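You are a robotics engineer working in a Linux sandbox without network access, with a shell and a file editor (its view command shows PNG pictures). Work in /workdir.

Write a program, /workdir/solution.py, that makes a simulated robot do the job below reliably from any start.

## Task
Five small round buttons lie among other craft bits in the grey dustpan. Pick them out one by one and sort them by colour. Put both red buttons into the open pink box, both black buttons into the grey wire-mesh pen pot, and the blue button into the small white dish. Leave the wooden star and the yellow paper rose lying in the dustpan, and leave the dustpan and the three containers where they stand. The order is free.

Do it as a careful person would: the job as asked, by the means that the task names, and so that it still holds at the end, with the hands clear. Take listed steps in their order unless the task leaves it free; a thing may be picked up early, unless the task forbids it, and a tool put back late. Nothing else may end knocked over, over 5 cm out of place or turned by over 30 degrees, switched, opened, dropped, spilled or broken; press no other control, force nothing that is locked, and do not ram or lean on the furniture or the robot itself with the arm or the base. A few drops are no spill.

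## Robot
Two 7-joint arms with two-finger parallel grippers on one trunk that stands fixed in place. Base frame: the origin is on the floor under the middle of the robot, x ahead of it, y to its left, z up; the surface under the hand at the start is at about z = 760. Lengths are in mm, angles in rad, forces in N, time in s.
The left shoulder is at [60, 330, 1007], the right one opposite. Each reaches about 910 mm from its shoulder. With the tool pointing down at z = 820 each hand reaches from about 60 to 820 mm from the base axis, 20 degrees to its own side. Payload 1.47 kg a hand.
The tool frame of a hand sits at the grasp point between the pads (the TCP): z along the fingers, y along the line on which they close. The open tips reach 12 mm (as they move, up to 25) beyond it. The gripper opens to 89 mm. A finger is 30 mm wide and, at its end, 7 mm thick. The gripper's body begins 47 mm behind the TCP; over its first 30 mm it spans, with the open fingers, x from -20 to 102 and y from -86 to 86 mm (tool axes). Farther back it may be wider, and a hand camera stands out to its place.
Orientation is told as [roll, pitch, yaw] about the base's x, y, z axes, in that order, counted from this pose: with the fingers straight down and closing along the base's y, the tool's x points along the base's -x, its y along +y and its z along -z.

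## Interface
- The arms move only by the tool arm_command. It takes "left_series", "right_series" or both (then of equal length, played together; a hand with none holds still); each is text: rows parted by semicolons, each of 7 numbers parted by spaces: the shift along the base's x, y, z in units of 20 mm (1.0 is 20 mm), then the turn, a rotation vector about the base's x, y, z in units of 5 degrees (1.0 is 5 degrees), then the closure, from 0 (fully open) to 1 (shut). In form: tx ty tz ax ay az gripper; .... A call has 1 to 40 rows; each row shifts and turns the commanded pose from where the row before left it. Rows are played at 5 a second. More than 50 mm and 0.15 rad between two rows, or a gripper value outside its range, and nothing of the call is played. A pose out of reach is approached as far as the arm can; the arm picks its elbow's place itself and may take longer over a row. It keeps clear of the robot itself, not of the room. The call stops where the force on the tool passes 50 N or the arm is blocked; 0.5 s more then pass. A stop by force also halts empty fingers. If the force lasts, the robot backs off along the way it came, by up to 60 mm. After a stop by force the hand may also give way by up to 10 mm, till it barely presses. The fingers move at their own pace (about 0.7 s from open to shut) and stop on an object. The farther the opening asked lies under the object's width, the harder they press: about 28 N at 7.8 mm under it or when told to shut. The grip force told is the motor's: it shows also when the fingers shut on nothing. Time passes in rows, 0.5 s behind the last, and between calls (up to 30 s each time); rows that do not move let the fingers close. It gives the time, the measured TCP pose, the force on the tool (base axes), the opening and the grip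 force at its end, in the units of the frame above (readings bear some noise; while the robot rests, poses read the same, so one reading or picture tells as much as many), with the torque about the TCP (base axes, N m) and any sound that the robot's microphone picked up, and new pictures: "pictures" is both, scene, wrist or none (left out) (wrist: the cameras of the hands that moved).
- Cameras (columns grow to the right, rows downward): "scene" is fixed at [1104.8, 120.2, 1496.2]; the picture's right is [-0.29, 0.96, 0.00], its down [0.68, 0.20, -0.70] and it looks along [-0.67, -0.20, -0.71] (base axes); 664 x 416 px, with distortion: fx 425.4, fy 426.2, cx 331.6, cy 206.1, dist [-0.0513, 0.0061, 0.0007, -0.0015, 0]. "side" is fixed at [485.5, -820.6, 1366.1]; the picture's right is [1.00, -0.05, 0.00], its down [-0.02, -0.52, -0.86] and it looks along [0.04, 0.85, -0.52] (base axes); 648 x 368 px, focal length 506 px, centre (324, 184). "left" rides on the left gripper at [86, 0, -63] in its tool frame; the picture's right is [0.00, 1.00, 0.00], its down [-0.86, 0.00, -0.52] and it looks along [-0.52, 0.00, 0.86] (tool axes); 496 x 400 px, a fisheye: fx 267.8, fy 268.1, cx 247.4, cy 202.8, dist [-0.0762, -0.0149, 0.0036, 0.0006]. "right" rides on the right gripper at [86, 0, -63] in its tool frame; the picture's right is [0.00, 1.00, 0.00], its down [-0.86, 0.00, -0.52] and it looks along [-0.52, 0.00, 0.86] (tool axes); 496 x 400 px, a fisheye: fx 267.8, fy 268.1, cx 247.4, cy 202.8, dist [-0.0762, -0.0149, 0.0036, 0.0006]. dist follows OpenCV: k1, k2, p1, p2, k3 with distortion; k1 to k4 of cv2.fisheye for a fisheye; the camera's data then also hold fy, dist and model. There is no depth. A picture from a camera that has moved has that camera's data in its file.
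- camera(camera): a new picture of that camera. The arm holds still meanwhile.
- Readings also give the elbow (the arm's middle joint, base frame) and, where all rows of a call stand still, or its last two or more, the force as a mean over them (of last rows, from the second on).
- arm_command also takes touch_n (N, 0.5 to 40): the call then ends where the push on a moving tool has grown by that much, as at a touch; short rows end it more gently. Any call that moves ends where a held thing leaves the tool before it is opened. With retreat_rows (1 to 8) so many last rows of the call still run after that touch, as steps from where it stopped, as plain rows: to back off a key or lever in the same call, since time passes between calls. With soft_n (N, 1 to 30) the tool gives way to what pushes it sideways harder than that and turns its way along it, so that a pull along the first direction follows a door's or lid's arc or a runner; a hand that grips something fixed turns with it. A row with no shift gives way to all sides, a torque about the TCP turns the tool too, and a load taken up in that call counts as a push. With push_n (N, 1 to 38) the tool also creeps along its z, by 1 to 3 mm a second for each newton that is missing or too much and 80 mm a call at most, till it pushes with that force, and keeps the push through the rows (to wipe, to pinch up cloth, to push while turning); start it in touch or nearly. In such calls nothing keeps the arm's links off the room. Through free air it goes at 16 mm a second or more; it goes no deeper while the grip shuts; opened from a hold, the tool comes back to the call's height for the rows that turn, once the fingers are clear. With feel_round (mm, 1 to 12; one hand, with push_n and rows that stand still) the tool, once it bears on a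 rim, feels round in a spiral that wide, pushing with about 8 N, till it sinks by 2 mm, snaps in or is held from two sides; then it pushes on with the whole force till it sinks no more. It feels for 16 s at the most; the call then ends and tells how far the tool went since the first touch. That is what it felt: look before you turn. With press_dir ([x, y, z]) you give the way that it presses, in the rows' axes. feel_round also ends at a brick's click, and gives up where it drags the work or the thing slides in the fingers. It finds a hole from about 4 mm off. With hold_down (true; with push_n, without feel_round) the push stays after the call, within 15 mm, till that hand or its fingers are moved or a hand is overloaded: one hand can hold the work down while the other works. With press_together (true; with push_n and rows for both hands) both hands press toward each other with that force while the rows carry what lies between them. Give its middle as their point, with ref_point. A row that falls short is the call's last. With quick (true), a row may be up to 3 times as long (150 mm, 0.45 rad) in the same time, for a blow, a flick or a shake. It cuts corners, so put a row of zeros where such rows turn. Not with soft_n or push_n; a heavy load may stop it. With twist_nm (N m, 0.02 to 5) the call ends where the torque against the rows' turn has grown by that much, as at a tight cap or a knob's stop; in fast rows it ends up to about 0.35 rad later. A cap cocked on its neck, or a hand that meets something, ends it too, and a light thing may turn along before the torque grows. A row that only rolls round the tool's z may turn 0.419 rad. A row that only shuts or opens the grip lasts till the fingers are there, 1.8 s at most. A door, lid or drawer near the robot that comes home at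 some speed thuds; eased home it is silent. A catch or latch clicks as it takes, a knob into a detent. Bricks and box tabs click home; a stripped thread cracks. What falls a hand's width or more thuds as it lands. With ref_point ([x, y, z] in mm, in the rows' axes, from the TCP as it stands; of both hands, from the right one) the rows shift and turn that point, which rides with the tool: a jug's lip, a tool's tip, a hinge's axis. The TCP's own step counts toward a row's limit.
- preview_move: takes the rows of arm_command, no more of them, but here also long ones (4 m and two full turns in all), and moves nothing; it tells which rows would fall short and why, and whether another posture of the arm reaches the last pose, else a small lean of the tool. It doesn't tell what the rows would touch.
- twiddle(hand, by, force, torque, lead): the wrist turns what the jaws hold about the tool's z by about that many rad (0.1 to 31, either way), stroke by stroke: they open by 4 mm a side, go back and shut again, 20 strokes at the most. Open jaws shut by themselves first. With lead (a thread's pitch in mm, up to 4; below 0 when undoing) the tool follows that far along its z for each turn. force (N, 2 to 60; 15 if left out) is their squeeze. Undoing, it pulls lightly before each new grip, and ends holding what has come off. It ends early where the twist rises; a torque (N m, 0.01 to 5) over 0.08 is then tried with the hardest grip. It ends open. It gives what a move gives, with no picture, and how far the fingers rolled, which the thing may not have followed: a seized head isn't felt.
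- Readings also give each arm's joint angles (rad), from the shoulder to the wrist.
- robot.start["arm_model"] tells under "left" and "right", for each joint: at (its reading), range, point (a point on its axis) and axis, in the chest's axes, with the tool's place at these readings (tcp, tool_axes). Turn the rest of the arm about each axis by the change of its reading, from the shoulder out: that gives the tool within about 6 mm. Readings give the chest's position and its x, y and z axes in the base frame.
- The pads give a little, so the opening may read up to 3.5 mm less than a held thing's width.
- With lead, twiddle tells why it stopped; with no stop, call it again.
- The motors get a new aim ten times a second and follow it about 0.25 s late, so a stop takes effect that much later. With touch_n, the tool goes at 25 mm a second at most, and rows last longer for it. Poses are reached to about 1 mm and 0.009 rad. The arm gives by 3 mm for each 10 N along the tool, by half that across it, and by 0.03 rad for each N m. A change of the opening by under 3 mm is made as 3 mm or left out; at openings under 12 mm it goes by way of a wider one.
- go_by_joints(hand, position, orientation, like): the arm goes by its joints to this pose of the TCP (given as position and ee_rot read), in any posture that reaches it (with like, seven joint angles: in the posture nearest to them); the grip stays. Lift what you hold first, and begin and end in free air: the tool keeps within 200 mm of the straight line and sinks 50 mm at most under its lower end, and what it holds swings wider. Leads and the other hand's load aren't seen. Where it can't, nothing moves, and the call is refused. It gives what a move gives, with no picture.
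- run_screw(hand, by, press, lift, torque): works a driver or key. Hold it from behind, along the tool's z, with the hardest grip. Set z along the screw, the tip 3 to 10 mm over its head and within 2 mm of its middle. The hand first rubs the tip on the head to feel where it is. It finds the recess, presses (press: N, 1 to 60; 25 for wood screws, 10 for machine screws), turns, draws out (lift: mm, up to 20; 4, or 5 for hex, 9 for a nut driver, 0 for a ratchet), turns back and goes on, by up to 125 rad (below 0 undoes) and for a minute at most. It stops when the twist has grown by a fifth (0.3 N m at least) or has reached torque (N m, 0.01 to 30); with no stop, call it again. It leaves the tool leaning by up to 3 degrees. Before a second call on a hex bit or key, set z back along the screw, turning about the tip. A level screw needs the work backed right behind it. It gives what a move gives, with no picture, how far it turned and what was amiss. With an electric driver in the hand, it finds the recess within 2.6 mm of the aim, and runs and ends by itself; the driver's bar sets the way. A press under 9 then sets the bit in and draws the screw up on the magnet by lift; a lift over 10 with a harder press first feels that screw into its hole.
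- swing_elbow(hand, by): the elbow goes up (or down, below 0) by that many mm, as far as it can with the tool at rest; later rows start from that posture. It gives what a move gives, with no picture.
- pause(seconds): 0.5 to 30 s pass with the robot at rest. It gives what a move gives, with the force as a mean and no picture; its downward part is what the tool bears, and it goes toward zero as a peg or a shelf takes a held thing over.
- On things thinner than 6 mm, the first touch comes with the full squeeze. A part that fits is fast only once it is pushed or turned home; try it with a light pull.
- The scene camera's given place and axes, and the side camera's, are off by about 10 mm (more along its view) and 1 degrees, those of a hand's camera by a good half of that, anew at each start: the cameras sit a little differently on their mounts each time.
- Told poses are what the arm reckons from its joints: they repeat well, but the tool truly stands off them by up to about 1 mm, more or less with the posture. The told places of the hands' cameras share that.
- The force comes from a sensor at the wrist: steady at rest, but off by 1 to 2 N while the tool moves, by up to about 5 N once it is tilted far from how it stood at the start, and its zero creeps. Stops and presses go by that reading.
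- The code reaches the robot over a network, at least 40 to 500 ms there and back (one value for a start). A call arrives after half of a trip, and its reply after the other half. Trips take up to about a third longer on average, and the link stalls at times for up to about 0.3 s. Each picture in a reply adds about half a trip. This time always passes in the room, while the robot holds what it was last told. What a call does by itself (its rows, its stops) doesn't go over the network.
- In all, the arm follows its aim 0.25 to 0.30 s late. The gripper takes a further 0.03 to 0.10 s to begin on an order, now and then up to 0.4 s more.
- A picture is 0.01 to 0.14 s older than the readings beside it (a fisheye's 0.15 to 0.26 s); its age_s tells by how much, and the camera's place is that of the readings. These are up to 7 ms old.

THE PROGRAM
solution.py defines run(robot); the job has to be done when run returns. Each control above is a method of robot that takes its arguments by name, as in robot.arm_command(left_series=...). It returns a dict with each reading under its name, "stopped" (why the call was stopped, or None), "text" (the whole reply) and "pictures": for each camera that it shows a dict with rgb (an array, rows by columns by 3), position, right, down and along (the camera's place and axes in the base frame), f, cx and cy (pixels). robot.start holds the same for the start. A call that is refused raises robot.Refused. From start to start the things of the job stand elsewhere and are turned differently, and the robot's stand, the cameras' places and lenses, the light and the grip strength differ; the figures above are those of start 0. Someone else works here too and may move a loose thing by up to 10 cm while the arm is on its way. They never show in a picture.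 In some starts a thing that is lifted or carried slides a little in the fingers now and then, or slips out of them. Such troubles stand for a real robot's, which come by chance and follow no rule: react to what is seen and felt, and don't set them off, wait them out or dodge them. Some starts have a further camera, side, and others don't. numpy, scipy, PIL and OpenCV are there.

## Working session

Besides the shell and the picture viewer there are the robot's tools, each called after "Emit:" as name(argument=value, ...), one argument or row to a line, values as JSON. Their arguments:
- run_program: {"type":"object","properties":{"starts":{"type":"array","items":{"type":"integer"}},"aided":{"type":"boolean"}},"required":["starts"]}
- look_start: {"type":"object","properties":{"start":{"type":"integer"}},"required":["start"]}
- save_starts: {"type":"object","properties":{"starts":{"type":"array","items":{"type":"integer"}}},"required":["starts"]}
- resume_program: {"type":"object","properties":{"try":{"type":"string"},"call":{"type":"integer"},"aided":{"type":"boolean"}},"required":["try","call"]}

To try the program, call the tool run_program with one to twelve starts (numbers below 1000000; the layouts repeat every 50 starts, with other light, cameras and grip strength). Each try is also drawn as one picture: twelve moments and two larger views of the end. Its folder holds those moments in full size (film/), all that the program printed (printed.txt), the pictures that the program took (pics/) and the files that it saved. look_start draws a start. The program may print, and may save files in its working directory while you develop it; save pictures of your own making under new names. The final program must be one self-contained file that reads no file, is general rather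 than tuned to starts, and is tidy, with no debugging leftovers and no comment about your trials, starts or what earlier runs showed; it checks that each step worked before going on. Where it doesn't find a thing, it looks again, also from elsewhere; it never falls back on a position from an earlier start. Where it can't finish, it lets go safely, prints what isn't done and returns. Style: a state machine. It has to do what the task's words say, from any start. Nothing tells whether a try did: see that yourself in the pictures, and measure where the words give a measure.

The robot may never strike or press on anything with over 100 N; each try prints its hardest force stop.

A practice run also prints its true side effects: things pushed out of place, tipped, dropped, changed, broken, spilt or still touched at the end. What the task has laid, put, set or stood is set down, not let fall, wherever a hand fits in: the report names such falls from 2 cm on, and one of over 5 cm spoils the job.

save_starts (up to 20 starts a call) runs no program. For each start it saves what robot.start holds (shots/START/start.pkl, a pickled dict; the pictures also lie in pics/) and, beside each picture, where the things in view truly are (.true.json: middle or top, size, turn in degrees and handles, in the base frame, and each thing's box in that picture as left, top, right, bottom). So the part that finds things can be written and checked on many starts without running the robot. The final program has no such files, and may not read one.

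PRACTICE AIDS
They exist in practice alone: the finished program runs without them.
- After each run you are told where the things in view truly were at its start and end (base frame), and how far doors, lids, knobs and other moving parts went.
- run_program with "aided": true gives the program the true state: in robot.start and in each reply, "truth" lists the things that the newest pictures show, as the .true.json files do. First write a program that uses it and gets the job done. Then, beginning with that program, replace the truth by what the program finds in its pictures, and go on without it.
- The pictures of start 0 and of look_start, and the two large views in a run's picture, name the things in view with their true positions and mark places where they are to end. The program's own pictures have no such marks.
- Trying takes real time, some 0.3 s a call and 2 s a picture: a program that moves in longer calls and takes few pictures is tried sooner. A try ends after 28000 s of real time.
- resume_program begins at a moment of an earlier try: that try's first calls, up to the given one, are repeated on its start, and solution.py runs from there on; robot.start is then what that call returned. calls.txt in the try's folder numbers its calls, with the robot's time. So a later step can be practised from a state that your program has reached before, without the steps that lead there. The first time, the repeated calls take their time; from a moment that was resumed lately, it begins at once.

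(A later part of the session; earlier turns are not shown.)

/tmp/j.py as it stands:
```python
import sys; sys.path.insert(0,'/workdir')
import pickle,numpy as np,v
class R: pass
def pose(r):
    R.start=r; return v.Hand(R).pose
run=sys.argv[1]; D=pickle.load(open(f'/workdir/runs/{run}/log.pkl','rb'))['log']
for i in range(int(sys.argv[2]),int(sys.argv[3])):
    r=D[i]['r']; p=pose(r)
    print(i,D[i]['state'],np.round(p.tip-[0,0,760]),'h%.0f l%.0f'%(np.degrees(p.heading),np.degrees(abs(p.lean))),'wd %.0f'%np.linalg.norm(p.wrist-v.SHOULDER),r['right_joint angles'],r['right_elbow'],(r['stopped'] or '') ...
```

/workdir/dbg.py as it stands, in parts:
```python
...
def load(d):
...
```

Emit:
run_program(
  starts=[118,119,121,132,134,136,137,138,139,140,141,144],
  aided=true,
)

```text
start 118: the program ran to its end; ended at 261 s after 85 calls; force stops 0; side effects: none; picture: runs/018_start118/film.png
truly, at the start (base frame, mm): button middle [480.0, 16.0, 765.0], turned -90.0 degrees; gift box middle [658.0, -184.0, 780.0], turned -82.0 degrees; button middle [360.0, 16.0, 765.0], turned -90.0 degrees; button middle [360.0, -54.0, 766.0], turned -90.0 degrees; pen pot middle [345.0, -407.0, 809.0], turned -110.0 degrees; button middle [420.0, -44.0, 766.0], turned -90.0 degrees; button middle [480.0, -54.0, 766.0], turned -90.0 degrees; bead dish middle [809.0, -156.0, 775.0], turned -101.0 degrees; masking tape roll middle [470.0, -400.0, 769.0], turned -90.0 degrees; rolled paper rose middle [420.0, 31.0, 769.0], turned -90.0 degrees; dustpan middle [420.0, 24.0, 792.0], turned -90.0 degrees; wooden star middle [520.0, -16.0, 766.0], turned -90.0 degrees
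truly, at the end (base frame, mm): button middle [658.0, -185.0, 764.0], turned 169.0 degrees; gift box middle [658.0, -184.0, 780.0], turned -82.0 degrees; button middle [623.0, -164.0, 764.0], turned -138.0 degrees; button middle [349.0, -403.0, 769.0], turned 138.0 degrees; pen pot middle [347.0, -405.0, 809.0], turned -111.0 degrees; button middle [354.0, -406.0, 766.0], turned 167.0 degrees; button middle [808.0, -157.0, 770.0], turned -114.0 degrees; bead dish middle [809.0, -156.0, 775.0], turned -101.0 degrees; dustpan middle [420.0, 25.0, 792.0], turned -90.0 degrees; masking tape roll middle [470.0, -400.0, 769.0], turned -90.0 degrees; wooden star middle [520.0, -14.0, 766.0], turned -90.0 degrees; rolled paper rose middle [420.0, 32.0, 769.0], turned -90.0 degrees; cardboard base middle [399.0, 578.0, 765.0], turned 0.0 degrees
truly, parts that move: printer print key slides from 0 (shut) to 2 (open) mm: -0 at the start, -0 to -0 on the way, -0 at the end; printer power key slides from 0 (shut) to 2 (open) mm: -0 at the start, -0 to -0 on the way, -0 at the end
all buttons sorted
cpu 24 misses 1

start 119: the program ran to its end; ended at 284 s after 91 calls; force stops 0; side effects: none; picture: runs/018_start119/film.png
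truly, at the start (base frame, mm): button middle [430.0, 63.0, 765.0], turned -90.0 degrees; gift box middle [590.0, 13.0, 780.0], turned -90.0 degrees; button middle [310.0, 63.0, 765.0], turned -90.0 degrees; button middle [310.0, -7.0, 766.0], turned -90.0 degrees; pen pot middle [313.0, -329.0, 809.0], turned 0.0 degrees; button middle [370.0, 3.0, 766.0], turned -90.0 degrees; button middle [430.0, -7.0, 766.0], turned -90.0 degrees; bead dish middle [779.0, -46.0, 775.0], turned 95.0 degrees; rolled paper rose middle [370.0, 78.0, 769.0], turned -90.0 degrees; dustpan middle [370.0, 71.0, 792.0], turned -90.0 degrees; masking tape roll middle [420.0, -350.0, 769.0], turned -90.0 degrees; wooden star middle [470.0, 31.0, 766.0], turned -90.0 degrees; gift box lid middle [340.0, -550.0, 768.0], turned -90.0 degrees; green paper sheet middle [650.0, -418.0, 762.0], its own corners [[541.0, -273.0, 761.0], [549.0, -568.0, 770.0], [759.0, -561.0, 774.0], [751.0, -267.0, 761.0]], 100% lying open
truly, at the end (base frame, mm): button middle [589.0, 10.0, 764.0], turned -166.0 degrees; gift box middle [590.0, 13.0, 780.0], turned -90.0 degrees; button middle [559.0, 36.0, 764.0], turned -145.0 degrees; button middle [296.0, -314.0, 768.0], turned 108.0 degrees; pen pot middle [313.0, -329.0, 809.0], turned 0.0 degrees; button middle [311.0, -330.0, 766.0], turned -123.0 degrees; button middle [779.0, -47.0, 770.0], turned -106.0 degrees; bead dish middle [779.0, -46.0, 775.0], turned 95.0 degrees; masking tape roll middle [420.0, -350.0, 769.0], turned -90.0 degrees; wooden star middle [465.0, 36.0, 766.0], turned -91.0 degrees; dustpan middle [366.0, 77.0, 792.0], turned -91.0 degrees; cardboard base middle [349.0, 628.0, 765.0], turned 0.0 degrees; rolled paper rose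 middle [366.0, 85.0, 769.0], turned -92.0 degrees; green paper sheet middle [650.0, -418.0, 762.0], its own corners [[541.0, -273.0, 761.0], [549.0, -568.0, 770.0], [759.0, -561.0, 774.0], [751.0, -267.0, 761.0]], 100% lying open; glue bottle cap middle [825.0, -275.0, 880.0], turned -105.0 degrees
truly, parts that move: printer print key slides from 0 (shut) to 2 (open) mm: -0 at the start, -0 to -0 on the way, -0 at the end; printer power key slides from 0 (shut) to 2 (open) mm: -0 at the start, -0 to -0 on the way, -0 at the end
a blue button slipped out of the fingers
all buttons sorted
cpu 23 misses 1

start 121: the program ran to its end; ended at 270 s after 86 calls; force stops 0; side effects: none; picture: runs/018_start121/film.png
truly, at the start (base frame, mm): button middle [446.0, 120.0, 765.0], turned -90.0 degrees; gift box middle [606.0, 70.0, 780.0], turned -90.0 degrees; button middle [326.0, 120.0, 765.0], turned -90.0 degrees; button middle [326.0, 50.0, 766.0], turned -90.0 degrees; pen pot middle [338.0, -152.0, 809.0], turned 152.0 degrees; button middle [386.0, 60.0, 766.0], turned -90.0 degrees; button middle [446.0, 50.0, 766.0], turned -90.0 degrees; bead dish middle [667.0, -208.0, 775.0], turned -70.0 degrees; rolled paper rose middle [386.0, 135.0, 769.0], turned -90.0 degrees; dustpan middle [386.0, 128.0, 792.0], turned -90.0 degrees; wooden star middle [486.0, 88.0, 766.0], turned -90.0 degrees; masking tape roll middle [470.0, -350.0, 769.0], turned -90.0 degrees
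truly, at the end (base frame, mm): button middle [607.0, 68.0, 764.0], turned -165.0 degrees; gift box middle [606.0, 70.0, 780.0], turned -90.0 degrees; button middle [576.0, 43.0, 764.0], turned -149.0 degrees; button middle [333.0, -154.0, 766.0], turned -86.0 degrees; pen pot middle [336.0, -152.0, 809.0], turned 152.0 degrees; button middle [337.0, -157.0, 769.0], turned -69.0 degrees; button middle [668.0, -208.0, 770.0], turned -123.0 degrees; bead dish middle [667.0, -208.0, 775.0], turned -70.0 degrees; masking tape roll middle [470.0, -350.0, 769.0], turned -90.0 degrees; cardboard base middle [399.0, 628.0, 765.0], turned 0.0 degrees; wooden star middle [484.0, 91.0, 766.0], turned -91.0 degrees; dustpan middle [385.0, 132.0, 792.0], turned -91.0 degrees; green paper sheet middle [700.0, -418.0, 762.0], its own corners [[591.0, -273.0, 761.0], [599.0, -568.0, 770.0], [809.0, -561.0, 774.0], [801.0, -267.0, 761.0]], 100% lying open
truly, parts that move: glue gun stand turns from 0 (shut) to 95 (open) degrees: 0.2 at the start, 0.2 to 0.2 on the way, 0.2 at the end
a red button slipped out of the fingers
all buttons sorted
cpu 23 misses 0

start 132: the program ran to its end; ended at 226 s after 77 calls; force stops 0; side effects: none; picture: runs/018_start132/film.png
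truly, at the start (base frame, mm): button middle [533.0, 120.0, 765.0], turned -90.0 degrees; gift box middle [693.0, 70.0, 780.0], turned -90.0 degrees; button middle [413.0, 120.0, 765.0], turned -90.0 degrees; button middle [413.0, 50.0, 766.0], turned -90.0 degrees; pen pot middle [430.0, -139.0, 809.0], turned -18.0 degrees; button middle [473.0, 60.0, 766.0], turned -90.0 degrees; button middle [533.0, 50.0, 766.0], turned -90.0 degrees; bead dish middle [630.0, -118.0, 775.0], turned -173.0 degrees; rolled paper rose middle [473.0, 135.0, 769.0], turned -90.0 degrees; dustpan middle [473.0, 128.0, 792.0], turned -90.0 degrees; wooden star middle [573.0, 88.0, 766.0], turned -90.0 degrees
truly, at the end (base frame, mm): button middle [690.0, 69.0, 764.0], turned -147.0 degrees; gift box middle [693.0, 70.0, 780.0], turned -90.0 degrees; button middle [663.0, 44.0, 764.0], turned -155.0 degrees; button middle [426.0, -137.0, 766.0], turned -105.0 degrees; pen pot middle [430.0, -137.0, 809.0], turned -17.0 degrees; button middle [428.0, -135.0, 769.0], turned -93.0 degrees; button middle [629.0, -117.0, 770.0], turned -109.0 degrees; bead dish middle [630.0, -118.0, 775.0], turned -173.0 degrees; masking tape roll middle [470.0, -350.0, 769.0], turned -90.0 degrees; cardboard base middle [399.0, 628.0, 765.0], turned 0.0 degrees; dustpan middle [472.0, 130.0, 792.0], turned -90.0 degrees; wooden star middle [572.0, 90.0, 766.0], turned -90.0 degrees
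truly, parts that move: printer print key slides from 0 (shut) to 2 (open) mm: -0 at the start, -0 to -0 on the way, -0 at the end; printer power key slides from 0 (shut) to 2 (open) mm: -0 at the start, -0 to -0 on the way, -0 at the end
all buttons sorted
cpu 22 misses 0

start 134: the program ran to its end; ended at 274 s after 84 calls; force stops 0; side effects: none; picture: runs/018_start134/film.png
truly, at the start (base frame, mm): button middle [530.0, 138.0, 765.0], turned -90.0 degrees; gift box middle [690.0, 88.0, 780.0], turned -90.0 degrees; button middle [410.0, 138.0, 765.0], turned -90.0 degrees; button middle [410.0, 68.0, 766.0], turned -90.0 degrees; pen pot middle [636.0, -202.0, 809.0], turned 19.0 degrees; button middle [470.0, 78.0, 766.0], turned -90.0 degrees; button middle [530.0, 68.0, 766.0], turned -90.0 degrees; bead dish middle [767.0, -183.0, 775.0], turned 2.0 degrees; rolled paper rose middle [470.0, 153.0, 769.0], turned -90.0 degrees; dustpan middle [470.0, 146.0, 792.0], turned -90.0 degrees; wooden star middle [570.0, 106.0, 766.0], turned -90.0 degrees
truly, at the end (base frame, mm): button middle [687.0, 88.0, 764.0], turned -162.0 degrees; gift box middle [690.0, 88.0, 780.0], turned -90.0 degrees; button middle [658.0, 113.0, 764.0], turned -134.0 degrees; button middle [635.0, -199.0, 766.0], turned -122.0 degrees; pen pot middle [636.0, -200.0, 809.0], turned 21.0 degrees; button middle [635.0, -200.0, 769.0], turned -113.0 degrees; button middle [769.0, -182.0, 770.0], turned -118.0 degrees; bead dish middle [767.0, -183.0, 775.0], turned 2.0 degrees; masking tape roll middle [520.0, -400.0, 769.0], turned -90.0 degrees; cardboard base middle [449.0, 578.0, 765.0], turned 0.0 degrees; dustpan middle [470.0, 147.0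, 792.0], turned -90.0 degrees; wooden star middle [570.0, 107.0, 766.0], turned -90.0 degrees
truly, parts that move: printer print key slides from 0 (shut) to 2 (open) mm: -0 at the start, -0 to -0 on the way, -0 at the end
all buttons sorted
cpu 22 misses 1

start 136: the program ran to its end; ended at 236 s after 78 calls; force stops 0; side effects: none; picture: runs/018_start136/film.png
truly, at the start (base frame, mm): button middle [430.0, 108.0, 765.0], turned -90.0 degrees; gift box middle [640.0, -44.0, 780.0], turned -59.0 degrees; button middle [310.0, 108.0, 765.0], turned -90.0 degrees; button middle [310.0, 38.0, 766.0], turned -90.0 degrees; pen pot middle [604.0, -258.0, 809.0], turned -24.0 degrees; button middle [370.0, 48.0, 766.0], turned -90.0 degrees; button middle [430.0, 38.0, 766.0], turned -90.0 degrees; bead dish middle [824.0, -107.0, 775.0], turned -121.0 degrees; rolled paper rose middle [370.0, 123.0, 769.0], turned -90.0 degrees; dustpan middle [370.0, 116.0, 792.0], turned -90.0 degrees; wooden star middle [470.0, 76.0, 766.0], turned -90.0 degrees; masking tape roll middle [420.0, -400.0, 769.0], turned -90.0 degrees
truly, at the end (base frame, mm): button middle [639.0, -44.0, 764.0], turned -176.0 degrees; gift box middle [640.0, -44.0, 780.0], turned -59.0 degrees; button middle [601.0, -37.0, 764.0], turned -123.0 degrees; button middle [604.0, -255.0, 766.0], turned -174.0 degrees; pen pot middle [605.0, -256.0, 809.0], turned -24.0 degrees; button middle [615.0, -243.0, 768.0], turned 174.0 degrees; button middle [823.0, -108.0, 770.0], turned -116.0 degrees; bead dish middle [824.0, -107.0, 775.0], turned -121.0 degrees; masking tape roll middle [420.0, -400.0, 769.0], turned -90.0 degrees; cardboard base middle [349.0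, 578.0, 765.0], turned 0.0 degrees; wooden star middle [469.0, 78.0, 766.0], turned -90.0 degrees; dustpan middle [369.0, 118.0, 792.0], turned -90.0 degrees; glue bottle cap middle [825.0, -325.0, 880.0], turned -105.0 degrees; rolled paper rose middle [369.0, 125.0, 769.0], turned -90.0 degrees; green paper sheet middle [650.0, -468.0, 762.0], its own corners [[541.0, -323.0, 761.0], [549.0, -618.0, 770.0], [759.0, -611.0, 774.0], [751.0, -317.0, 761.0]], 100% lying open
truly, parts that move: printer print key slides from 0 (shut) to 2 (open) mm: -0 at the start, -0 to -0 on the way, -0 at the end; printer power key slides from 0 (shut) to 2 (open) mm: -0 at the start, -0 to -0 on the way, -0 at the end; glue gun stand turns from 0 (shut) to 95 (open) degrees: 0.2 at the start, 0.2 to 0.2 on the way, 0.2 at the end; printer lid turns from 0 (shut) to 105 (open) degrees: -0 at the start, -0 to -0 on the way, -0 at the end
all buttons sorted
cpu 25 misses 0

start 137: the program ran to its end; ended at 255 s after 78 calls; force stops 0; side effects: none; picture: runs/018_start137/film.png
truly, at the start (base frame, mm): button middle [416.0, 70.0, 765.0], turned -90.0 degrees; gift box middle [576.0, 20.0, 780.0], turned -90.0 degrees; button middle [296.0, 70.0, 765.0], turned -90.0 degrees; button middle [296.0, 0.0, 766.0], turned -90.0 degrees; pen pot middle [487.0, -233.0, 809.0], turned 59.0 degrees; button middle [356.0, 10.0, 766.0], turned -90.0 degrees; button middle [416.0, 0.0, 766.0], turned -90.0 degrees; bead dish middle [674.0, -247.0, 775.0], turned 115.0 degrees; rolled paper rose middle [356.0, 85.0, 769.0], turned -90.0 degrees; dustpan middle [356.0, 78.0, 792.0], turned -90.0 degrees; wooden star middle [456.0, 38.0, 766.0], turned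 -90.0 degrees
truly, at the end (base frame, mm): button middle [575.0, 22.0, 764.0], turned -149.0 degrees; gift box middle [576.0, 20.0, 780.0], turned -90.0 degrees; button middle [576.0, -29.0, 764.0], turned -75.0 degrees; button middle [490.0, -236.0, 766.0], turned -142.0 degrees; pen pot middle [487.0, -233.0, 809.0], turned 59.0 degrees; button middle [474.0, -213.0, 766.0], turned -170.0 degrees; button middle [676.0, -246.0, 770.0], turned -123.0 degrees; bead dish middle [674.0, -247.0, 775.0], turned 115.0 degrees; masking tape roll middle [470.0, -400.0, 769.0], turned -90.0 degrees; wooden star middle [456.0, 39.0, 766.0], turned -90.0 degrees; cardboard base middle [399.0, 578.0, 765.0], turned 0.0 degrees; dustpan middle [356.0, 79.0, 792.0], turned -90.0 degrees; rolled paper rose middle [356.0, 86.0, 769.0], turned -90.0 degrees
truly, parts that move: printer print key slides from 0 (shut) to 2 (open) mm: -0 at the start, -0 to -0 on the way, -0 at the end
all buttons sorted
cpu 24 misses 0

start 138: the program ran to its end; ended at 780 s after 338 calls; force stops 0; side effects: button was let fall 3 cm into its place; picture: runs/018_start138/film.png
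truly, at the start (base frame, mm): button middle [530.0, 155.0, 765.0], turned -90.0 degrees; gift box middle [690.0, 105.0, 780.0], turned -90.0 degrees; button middle [410.0, 155.0, 765.0], turned -90.0 degrees; button middle [410.0, 85.0, 766.0], turned -90.0 degrees; pen pot middle [567.0, -229.0, 809.0], turned -169.0 degrees; button middle [470.0, 95.0, 766.0], turned -90.0 degrees; button middle [530.0, 85.0, 766.0], turned -90.0 degrees; bead dish middle [639.0, -71.0, 775.0], turned 180.0 degrees; rolled paper rose middle [470.0, 170.0, 769.0], turned -90.0 degrees; dustpan middle [470.0, 163.0, 792.0], turned -90.0 degrees; wooden star middle [570.0, 123.0, 766.0], turned -90.0 degrees
truly, at the end (base frame, mm): button middle [702.0, 114.0, 764.0], turned -116.0 degrees; gift box middle [690.0, 105.0, 780.0], turned -90.0 degrees; button middle [688.0, 104.0, 766.0], turned -119.0 degrees; button middle [561.0, -225.0, 766.0], turned -128.0 degrees; pen pot middle [567.0, -228.0, 809.0], turned -170.0 degrees; button middle [573.0, -233.0, 769.0], turned -104.0 degrees; button middle [641.0, -70.0, 770.0], turned -107.0 degrees; bead dish middle [639.0, -71.0, 775.0], turned 180.0 degrees; masking tape roll middle [520.0, -350.0, 769.0], turned -90.0 degrees; cardboard base middle [449.0, 628.0, 765.0], turned 0.0 degrees; dustpan middle [469.0, 165.0, 792.0], turned -91.0 degrees
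a black button slipped out of the fingers
a black button slipped out of the fingers
a black button slipped out of the fingers
a black button slipped out of the fingers
a red button slipped out of the fingers
all buttons sorted
cpu 47 misses 2

start 139: the program ran to its end; ended at 330 s after 117 calls; force stops 0; side effects: none; picture: runs/018_start139/film.png
truly, at the start (base frame, mm): button middle [430.0, 124.0, 765.0], turned -90.0 degrees; gift box middle [590.0, 74.0, 780.0], turned -90.0 degrees; button middle [310.0, 124.0, 765.0], turned -90.0 degrees; button middle [310.0, 54.0, 766.0], turned -90.0 degrees; pen pot middle [492.0, -152.0, 809.0], turned 53.0 degrees; button middle [370.0, 64.0, 766.0], turned -90.0 degrees; button middle [430.0, 54.0, 766.0], turned -90.0 degrees; bead dish middle [814.0, -92.0, 775.0], turned -159.0 degrees; masking tape roll middle [420.0, -300.0, 769.0], turned -90.0 degrees; rolled paper rose middle [370.0, 139.0, 769.0], turned -90.0 degrees; dustpan middle [370.0, 132.0, 792.0], turned -90.0 degrees; wooden star middle [470.0, 92.0, 766.0], turned -90.0 degrees
truly, at the end (base frame, mm): button middle [586.0, 70.0, 764.0], turned 169.0 degrees; gift box middle [590.0, 74.0, 780.0], turned -90.0 degrees; button middle [590.0, 22.0, 764.0], turned -60.0 degrees; button middle [492.0, -151.0, 766.0], turned -116.0 degrees; pen pot middle [492.0, -152.0, 809.0], turned 53.0 degrees; button middle [492.0, -154.0, 769.0], turned -122.0 degrees; button middle [813.0, -92.0, 770.0], turned -137.0 degrees; bead dish middle [814.0, -92.0, 775.0], turned -159.0 degrees; masking tape roll middle [420.0, -300.0, 769.0], turned -90.0 degrees; green paper sheet middle [650.0, -368.0, 762.0], its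 own corners [[541.0, -223.0, 761.0], [549.0, -518.0, 770.0], [759.0, -511.0, 774.0], [751.0, -217.0, 761.0]], 100% lying open; glue bottle cap middle [825.0, -225.0, 880.0], turned -105.0 degrees; wooden star middle [468.0, 95.0, 766.0], turned -91.0 degrees; cardboard base middle [349.0, 678.0, 765.0], turned 0.0 degrees; dustpan middle [368.0, 135.0, 792.0], turned -91.0 degrees; gift box lid middle [340.0, -500.0, 768.0], turned -90.0 degrees
truly, parts that move: printer print key slides from 0 (shut) to 2 (open) mm: -0 at the start, -0 to -0 on the way, -0 at the end
a black button slipped out of the fingers
a blue button slipped out of the fingers
a red button slipped out of the fingers
a red button slipped out of the fingers
a red button slipped out of the fingers
all buttons sorted
cpu 27 misses 0

start 140: the program ran to its end; ended at 235 s after 78 calls; force stops 0; side effects: none; picture: runs/018_start140/film.png
truly, at the start (base frame, mm): button middle [480.0, 84.0, 765.0], turned -90.0 degrees; gift box middle [640.0, 34.0, 780.0], turned -90.0 degrees; button middle [360.0, 84.0, 765.0], turned -90.0 degrees; button middle [360.0, 14.0, 766.0], turned -90.0 degrees; pen pot middle [618.0, -148.0, 809.0], turned -14.0 degrees; button middle [420.0, 24.0, 766.0], turned -90.0 degrees; button middle [480.0, 14.0, 766.0], turned -90.0 degrees; bead dish middle [788.0, -120.0, 775.0], turned 99.0 degrees; masking tape roll middle [470.0, -350.0, 769.0], turned -90.0 degrees; dustpan middle [420.0, 92.0, 792.0], turned -90.0 degrees; rolled paper rose middle [420.0, 99.0, 769.0], turned -90.0 degrees; wooden star middle [520.0, 52.0, 766.0], turned -90.0 degrees
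truly, at the end (base frame, mm): button middle [640.0, 32.0, 764.0], turned -163.0 degrees; gift box middle [640.0, 34.0, 780.0], turned -90.0 degrees; button middle [610.0, 7.0, 764.0], turned -157.0 degrees; button middle [616.0, -149.0, 766.0], turned -111.0 degrees; pen pot middle [618.0, -148.0, 809.0], turned -13.0 degrees; button middle [616.0, -150.0, 769.0], turned -105.0 degrees; button middle [788.0, -119.0, 770.0], turned -114.0 degrees; bead dish middle [788.0, -120.0, 775.0], turned 99.0 degrees; masking tape roll middle [470.0, -350.0, 769.0], turned -90.0 degrees; dustpan middle [420.0, 94.0, 792.0], turned -90.0 degrees; wooden star middle [520.0, 54.0, 766.0], turned -90.0 degrees; cardboard base middle [399.0, 628.0, 765.0], turned 0.0 degrees; rolled paper rose middle [420.0, 101.0, 769.0], turned -90.0 degrees; green paper sheet middle [700.0, -418.0, 762.0], its own corners [[591.0, -273.0, 761.0], [599.0, -568.0, 770.0], [809.0, -561.0, 774.0], [801.0, -267.0, 761.0]], 100% lying open
truly, parts that move: printer print key slides from 0 (shut) to 2 (open) mm: -0 at the start, -0 to -0 on the way, -0 at the end
all buttons sorted
cpu 24 misses 0

start 141: the program ran to its end; ended at 260 s after 86 calls; force stops 0; side effects: none; picture: runs/018_start141/film.png
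truly, at the start (base frame, mm): button middle [430.0, 66.0, 765.0], turned -90.0 degrees; gift box middle [590.0, 16.0, 780.0], turned -90.0 degrees; button middle [310.0, 66.0, 765.0], turned -90.0 degrees; button middle [310.0, -4.0, 766.0], turned -90.0 degrees; pen pot middle [292.0, -251.0, 809.0], turned -100.0 degrees; button middle [370.0, 6.0, 766.0], turned -90.0 degrees; button middle [430.0, -4.0, 766.0], turned -90.0 degrees; bead dish middle [687.0, -143.0, 775.0], turned -6.0 degrees; rolled paper rose middle [370.0, 81.0, 769.0], turned -90.0 degrees; dustpan middle [370.0, 74.0, 792.0], turned -90.0 degrees; wooden star middle [470.0, 34.0, 766.0], turned -90.0 degrees; masking tape roll middle [420.0, -350.0, 769.0], turned -90.0 degrees
truly, at the end (base frame, mm): button middle [589.0, 13.0, 764.0], turned -149.0 degrees; gift box middle [590.0, 16.0, 780.0], turned -90.0 degrees; button middle [560.0, -11.0, 764.0], turned -161.0 degrees; button middle [285.0, -251.0, 769.0], turned -68.0 degrees; pen pot middle [292.0, -251.0, 809.0], turned -99.0 degrees; button middle [289.0, -250.0, 766.0], turned -117.0 degrees; button middle [687.0, -143.0, 770.0], turned -114.0 degrees; bead dish middle [687.0, -143.0, 775.0], turned -6.0 degrees; masking tape roll middle [420.0, -350.0, 769.0], turned -90.0 degrees; wooden star middle [468.0, 38.0, 766.0], turned -91.0 degrees; dustpan middle [369.0, 79.0, 792.0], turned -91.0 degrees; cardboard base middle [349.0, 628.0, 765.0], turned 0.0 degrees; rolled paper rose middle [369.0, 86.0, 769.0], turned -91.0 degrees; green paper sheet middle [650.0, -418.0, 762.0], its own corners [[541.0, -273.0, 761.0], [549.0, -568.0, 770.0], [759.0, -561.0, 774.0], [751.0, -267.0, 761.0]], 100% lying open; glue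 bottle cap middle [825.0, -275.0, 880.0], turned -105.0 degrees
truly, parts that move: printer print key slides from 0 (shut) to 2 (open) mm: -0 at the start, -0 to -0 on the way, -0 at the end; printer power key slides from 0 (shut) to 2 (open) mm: -0 at the start, -0 to -0 on the way, -0 at the end
all buttons sorted
cpu 25 misses 1

start 144: the program ran to its end; ended at 231 s after 78 calls; force stops 0; side effects: none; picture: runs/018_start144/film.png
truly, at the start (base frame, mm): button middle [437.0, 170.0, 765.0], turned -90.0 degrees; gift box middle [597.0, 120.0, 780.0], turned -90.0 degrees; button middle [317.0, 170.0, 765.0], turned -90.0 degrees; button middle [317.0, 100.0, 766.0], turned -90.0 degrees; pen pot middle [429.0, -187.0, 809.0], turned -153.0 degrees; button middle [377.0, 110.0, 766.0], turned -90.0 degrees; button middle [437.0, 100.0, 766.0], turned -90.0 degrees; bead dish middle [596.0, -101.0, 775.0], turned 98.0 degrees; dustpan middle [377.0, 178.0, 792.0], turned -90.0 degrees; rolled paper rose middle [377.0, 185.0, 769.0], turned -90.0 degrees; wooden star middle [477.0, 138.0, 766.0], turned -90.0 degrees; masking tape roll middle [470.0, -300.0, 769.0], turned -90.0 degrees
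truly, at the end (base frame, mm): button middle [593.0, 118.0, 764.0], turned -164.0 degrees; gift box middle [597.0, 120.0, 780.0], turned -90.0 degrees; button middle [596.0, 70.0, 764.0], turned -56.0 degrees; button middle [427.0, -186.0, 766.0], turned -170.0 degrees; pen pot middle [429.0, -186.0, 809.0], turned -152.0 degrees; button middle [426.0, -189.0, 769.0], turned -157.0 degrees; button middle [597.0, -100.0, 770.0], turned -115.0 degrees; bead dish middle [596.0, -101.0, 775.0], turned 98.0 degrees; masking tape roll middle [470.0, -300.0, 769.0], turned -90.0 degrees; gift box lid middle [390.0, -500.0, 768.0], turned -90.0 degrees; green paper sheet middle [700.0, -368.0, 762.0], its own corners [[591.0, -223.0, 761.0], [599.0, -518.0, 770.0], [809.0, -511.0, 774.0], [801.0, -217.0, 761.0]], 100% lying open; cardboard base middle [399.0, 678.0, 765.0], turned 0.0 degrees
all buttons sorted
cpu 22 misses 0
```

```bash
cd /workdir && python3 sm.py 018; python3 - <<'E'
import pickle,glob
for d in sorted(glob.glob('/workdir/runs/018*')):
    D=pickle.load(open(d+'/log.pkl','rb'))['log']
    J=[(e['r']['right_joint angles'][3],i,e['state']) for i,e in enumerate(D) if 'right_joint angles' in e['r']]
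    print(d[-8:],min(J),max(J))
E
```

```text
== 018_start118
   @14 black pan(-15,58)  err0.9 z6 tilt0 | grasp missed
   @21 blue pan(-15,-60)  err1.4 z6 tilt0 | OK
== 018_start119
      locate pot (730+77j) 0 score 0.60 err 582.0 WRONG
   @14 black pan(-16,59)  err0.2 z6 tilt0 | grasp missed
   @21 blue pan(-17,-61)  err1.8 z6 tilt0 | grasp LEFT carry dropped
   @28 blue pan(-11,-66)  err0.7 z6 tilt0 | OK
== 018_start121
   @63 red pan(54,60)  err0.5 z5 tilt0 | gc LEFT dropped
   @71 red pan(17,23)  err1.3 z6 tilt0 | OK audit finish
== 018_start132
      locate dish (603-169.5j) 0 score 0.65 err 58.1 WRONG
== 018_start134
   @14 black pan(-16,61)  err0.4 z6 tilt0 | OK locate pot (641.5-215.5j) 0 score 0.66 err 15.5 WRONG
   @26 blue pan(-16,-61)  err0.4 z6 tilt0 | OK
   @38 black pan(-5,0)  err1.3 z6 tilt0 | OK locate pot (642-215.5j) 0 score 0.67 err 16.6 WRONG
   @50 red pan(56,-60)  err0.4 z5 tilt0 | OK locate pot (642-215.5j) 0 score 0.66 err 16.6 WRONG
   @62 red pan(56,58)  err1.6 z5 tilt0 | grasp missed locate pot (642.5-215.5j) 0 score 0.67 err 16.8 WRONG
   @69 red pan(-18,77)  err0.8 z6 tilt0 | OK locate pot (641-214j) 0 score 0.68 err 14.9 WRONG audit finish
== 018_start136
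== 018_start137
== 018_start138
   @14 black pan(-15,59)  err1.7 z6 tilt0 | gc LEFT dropped
   @22 black pan(-14,62)  err1.6 z6 tilt0 | grasp missed
   @29 black pan(-49,98)  err1.9 z6 tilt0 | drag
   @36 black pan(-35,84)  err1.7 z6 tilt0 | OK
   @60 black pan(-5,1)  err2.1 z6 tilt0 | gc LEFT dropped
   @68 black pan(-145,-22)  err1.3 z2 tilt0 | gc LEFT dropped
   @76 black pan(-148,-22)  err1.5 z2 tilt0 | gc LEFT dropped
   @84 black pan(-163,-30)  err1.2 z2 tilt0 | OK
   @96 red pan(55,-59)  err1.5 z5 tilt0 | gc LEFT dropped
   @107 red pan(55,59)  err1.5 z5 tilt0 | gc lower carry lower carry lower carry lower carry lower carry lower carry lower carry lower carry lower carry lower carry lower carry lower carry lower carry lower carry lower carry lower carry lower carry lower carry lower carry lower carry lower carry lower carry lower carry lower carry lower carry lower carry lower carry lower carry lower carry lower carry lower carry lower carry lower carry lower carry lower carry lower carry lower carry lower carry lower carry lower carry lower carry lower carry lower carry lower carry lower carry lower carry lower carry lower carry lower carry lower carry lower carry lower carry lower carry lower carry lower carry lower carry lower carry lower carry lower carry lower carry lower carry lower carry lower carry lower carry lower carry lower carry lower carry lower carry lower carry lower carry lower carry lower carry lower release audit finish
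== 018_start139
      locate box (351.2-488.8j) 90 score 0.76 err 611.3 WRONG
   @14 black pan(-14,62)  err1.1 z6 tilt0 | gc LEFT dropped
   @22 black pan(-152,-33)  err2.2 z2 tilt0 | OK
   @34 blue pan(-14,-58)  err1.0 z6 tilt0 | gc LEFT dropped
   @42 blue pan(-74,-69)  err1.4 z8 tilt10 | OK
   @66 red pan(53,-60)  err1.4 z5 tilt0 | gc LEFT dropped
   @74 red pan(-48,-53)  err1.5 z6 tilt0 | gc LEFT dropped
   @82 red pan(-49,-55)  err0.9 z6 tilt0 | OK
   @94 red pan(55,59)  err2.5 z5 tilt0 | gc LEFT dropped
   @102 red pan(53,55)  err1.6 z5 tilt0 | OK audit finish
== 018_start140
== 018_start141
   @14 black pan(-15,61)  err1.1 z6 tilt0 | grasp missed
   @21 blue pan(-15,-59)  err1.2 z6 tilt0 | OK
== 018_start144
      locate box (395-496.9j) 90 score 0.79 err 649.1 WRONG
      locate pot (430-201.5j) 0 score 0.71 err 14.5 WRONG
start118 (0.728, 84, 'audit') (2.855, 56, 'release')
start119 (0.775, 34, 'carry') (2.951, 50, 'release')
start121 (0.846, 6, 'survey') (2.803, 48, 'release')
start132 (0.757, 68, 'carry') (2.552, 24, 'release')
start134 (0.705, 33, 'lower') (2.192, 3, 'survey')
start136 (0.77, 77, 'audit') (2.332, 16, 'grasp')
start137 (0.845, 6, 'survey') (2.491, 24, 'release')
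start138 (0.761, 305, 'carry') (2.213, 94, 'release')
start139 (0.798, 49, 'lower') (2.417, 25, 'grasp')
start140 (0.724, 32, 'carry') (2.292, 18, 'grasp')
start141 (0.85, 6, 'survey') (2.983, 41, 'lower')
start144 (0.848, 6, 'survey') (2.611, 48, 'release')
```

View /workdir/runs/018_start138/film.png

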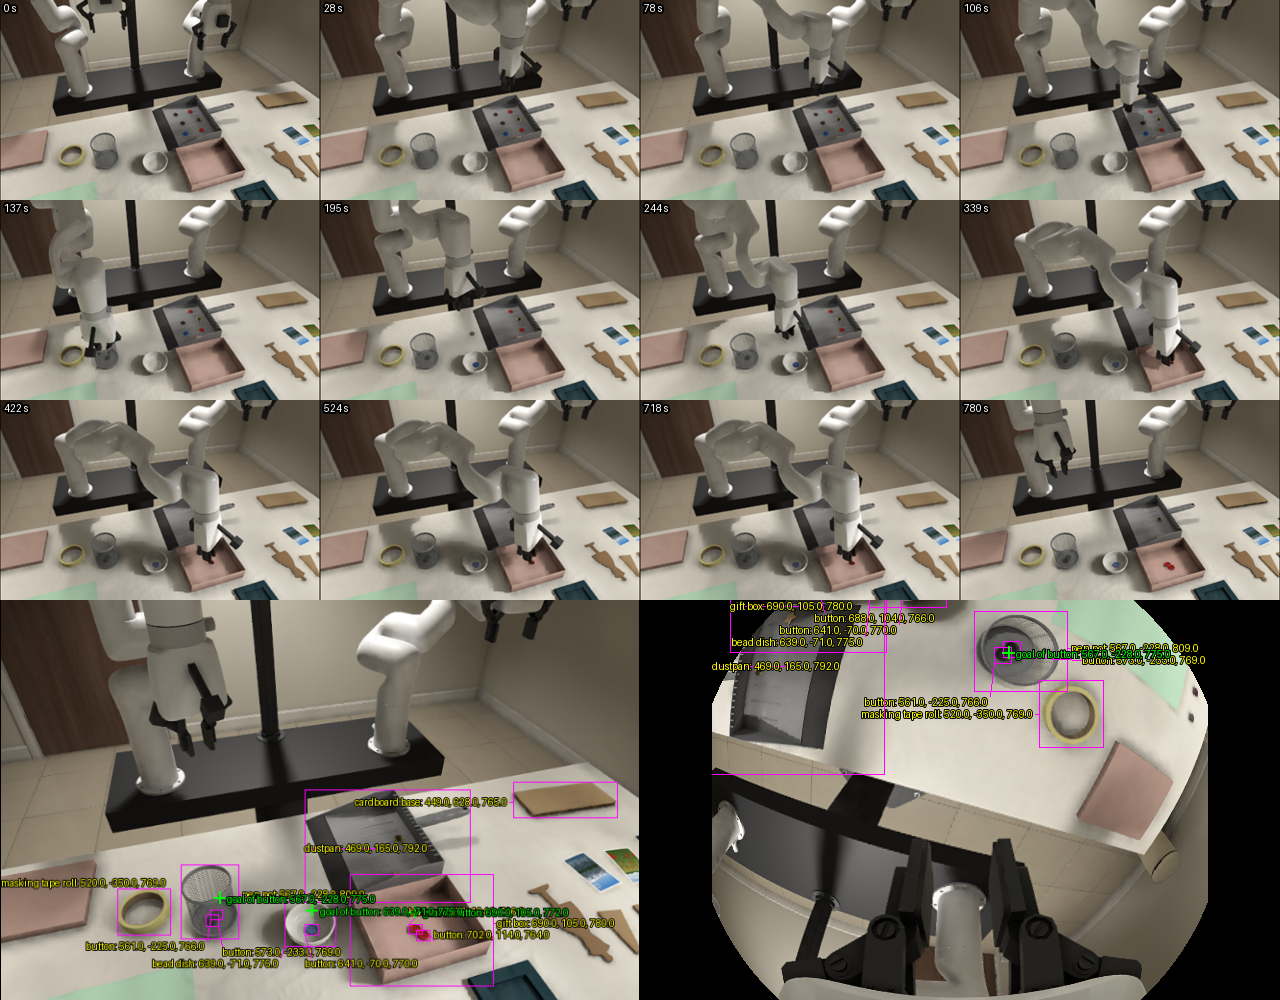

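```bash
cd /workdir && python3 tr.py 018_start138 96 126 b l | cut -c1-230; echo ...;  python3 tr.py 018_start138 322 334 | cut -c1-200; python3 /tmp/j.py 018_start138 110 122
```

```text
 96 97 GRASP 98 99:TOUCH 100 101 CARRY 102:LEFT
DROPPED ('red' (527.7+157.7j)) [[675 103 773 90] [410 158 765 0] [561 -225 766 0] [573 -233 769 15] [641 -70 770 0]] CHOOSE 103 {box (687.5+105.6j) 90 score 1.00 err 2.6} 104 {box (688.1+106.2j) 90 score 1.00 err 2.3} {dish (638-6
REACH ('red' (409.4+159.3j))  pan(55,59)  err1.5 z5 tilt0 107 108 GRASP 109 110:TOUCH 111 112 CARRY 113 {box (688.1+106.9j) 89 score 1.00 err 2.7} LOWER 114:TOUCH 115 CARRY 116 {box (688.8+105j) 90 score 1.00 err 1.2} LOWER 117:TO
...
 | 322 t742 685,101,44.0 w21.1 
CARRY | 323 t744 685,104,46.8 w21.1P 
LOWER | 324 t747 684,103,22.5 w21.1 TOUCH | 325 t748 684,104,46.1 w21.1 
CARRY | 326 t750 685,103,44.8 w21.1P 
LOWER | 327 t753 686,103,21.3 w21.1 TOUCH | 328 t754 685,102,47.2 w21.1 
CARRY | 329 t756 685,103,43.3 w21.1P 
LOWER | 330 t758 685,103,16.5 w21.1  | 331 t761 685,104,6.0 w21.1 TOUCH
RELEASE | 332 t762 685,103,7.3 w26.4  | 333 t765 665,90,134.6 w26.4P 
CHOOSE | 334 t767 468,104,164.6 w26.4P 
AUDIT
110 grasp [408. 160.   4.] h69 l0 wd 526 [0.71, 0.674, 0.29, 1.649, -0.23, 0.855, -0.119] [217.8, -173.9, 1204.9] stopped in row 8 (right hand): the force ['stopped in row 8 (right hand)']
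111 grasp [408. 160.   5.] h69 l0 wd 526 [0.71, 0.672, 0.29, 1.649, -0.229, 0.855, -0.119] [217.8, -173.9, 1204.9]  []
112 grasp [408. 160.  15.] h69 l0 wd 527 [0.707, 0.656, 0.293, 1.648, -0.223, 0.874, -0.122] [216.2, -176.0, 1208.9]  []
113 carry [687. 105.  46.] h35 l12 wd 634 [0.559, 1.086, 0.106, 0.829, -0.11, 1.019, 0.031] [297.0, -175.0, 1096.8]  []
114 lower [687. 105.  25.] h35 l12 wd 633 [0.56, 1.112, 0.103, 0.843, -0.112, 0.979, 0.044] [299.1, -173.1, 1090.0] stopped in row 7 (right hand): the force ['stopped in row 7 (right hand)']
115 lower [687. 105.  46.] h35 l12 wd 634 [0.56, 1.086, 0.105, 0.829, -0.11, 1.019, 0.042] [297.0, -175.1, 1098.2]  []
116 carry [688. 107.  45.] h35 l12 wd 637 [0.562, 1.108, 0.108, 0.785, -0.105, 1.045, 0.038] [299.0, -172.8, 1090.9]  []
117 lower [690. 107.  25.] h35 l12 wd 636 [0.564, 1.133, 0.103, 0.806, -0.11, 0.997, 0.042] [299.9, -172.0, 1084.0] stopped in row 7 (right hand): the force ['stopped in row 7 (right hand)']
118 lower [689. 106.  45.] h35 l12 wd 636 [0.564, 1.105, 0.103, 0.798, -0.108, 1.031, 0.04] [298.0, -173.0, 1091.9]  []
119 carry [689. 106.  47.] h35 l12 wd 635 [0.562, 1.096, 0.103, 0.81, -0.108, 1.03, 0.04] [298.1, -174.2, 1095.1]  []
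120 lower [690. 105.  24.] h35 l12 wd 636 [0.559, 1.131, 0.106, 0.806, -0.105, 1.002, 0.035] [301.2, -172.9, 1084.0] stopped in row 7 (right hand): the force ['stopped in row 7 (right hand)']
121 lower [687. 105.  43.] h35 l12 wd 636 [0.564, 1.105, 0.103, 0.799, -0.108, 1.04, 0.038] [297.8, -173.1, 1092.1]  []
```

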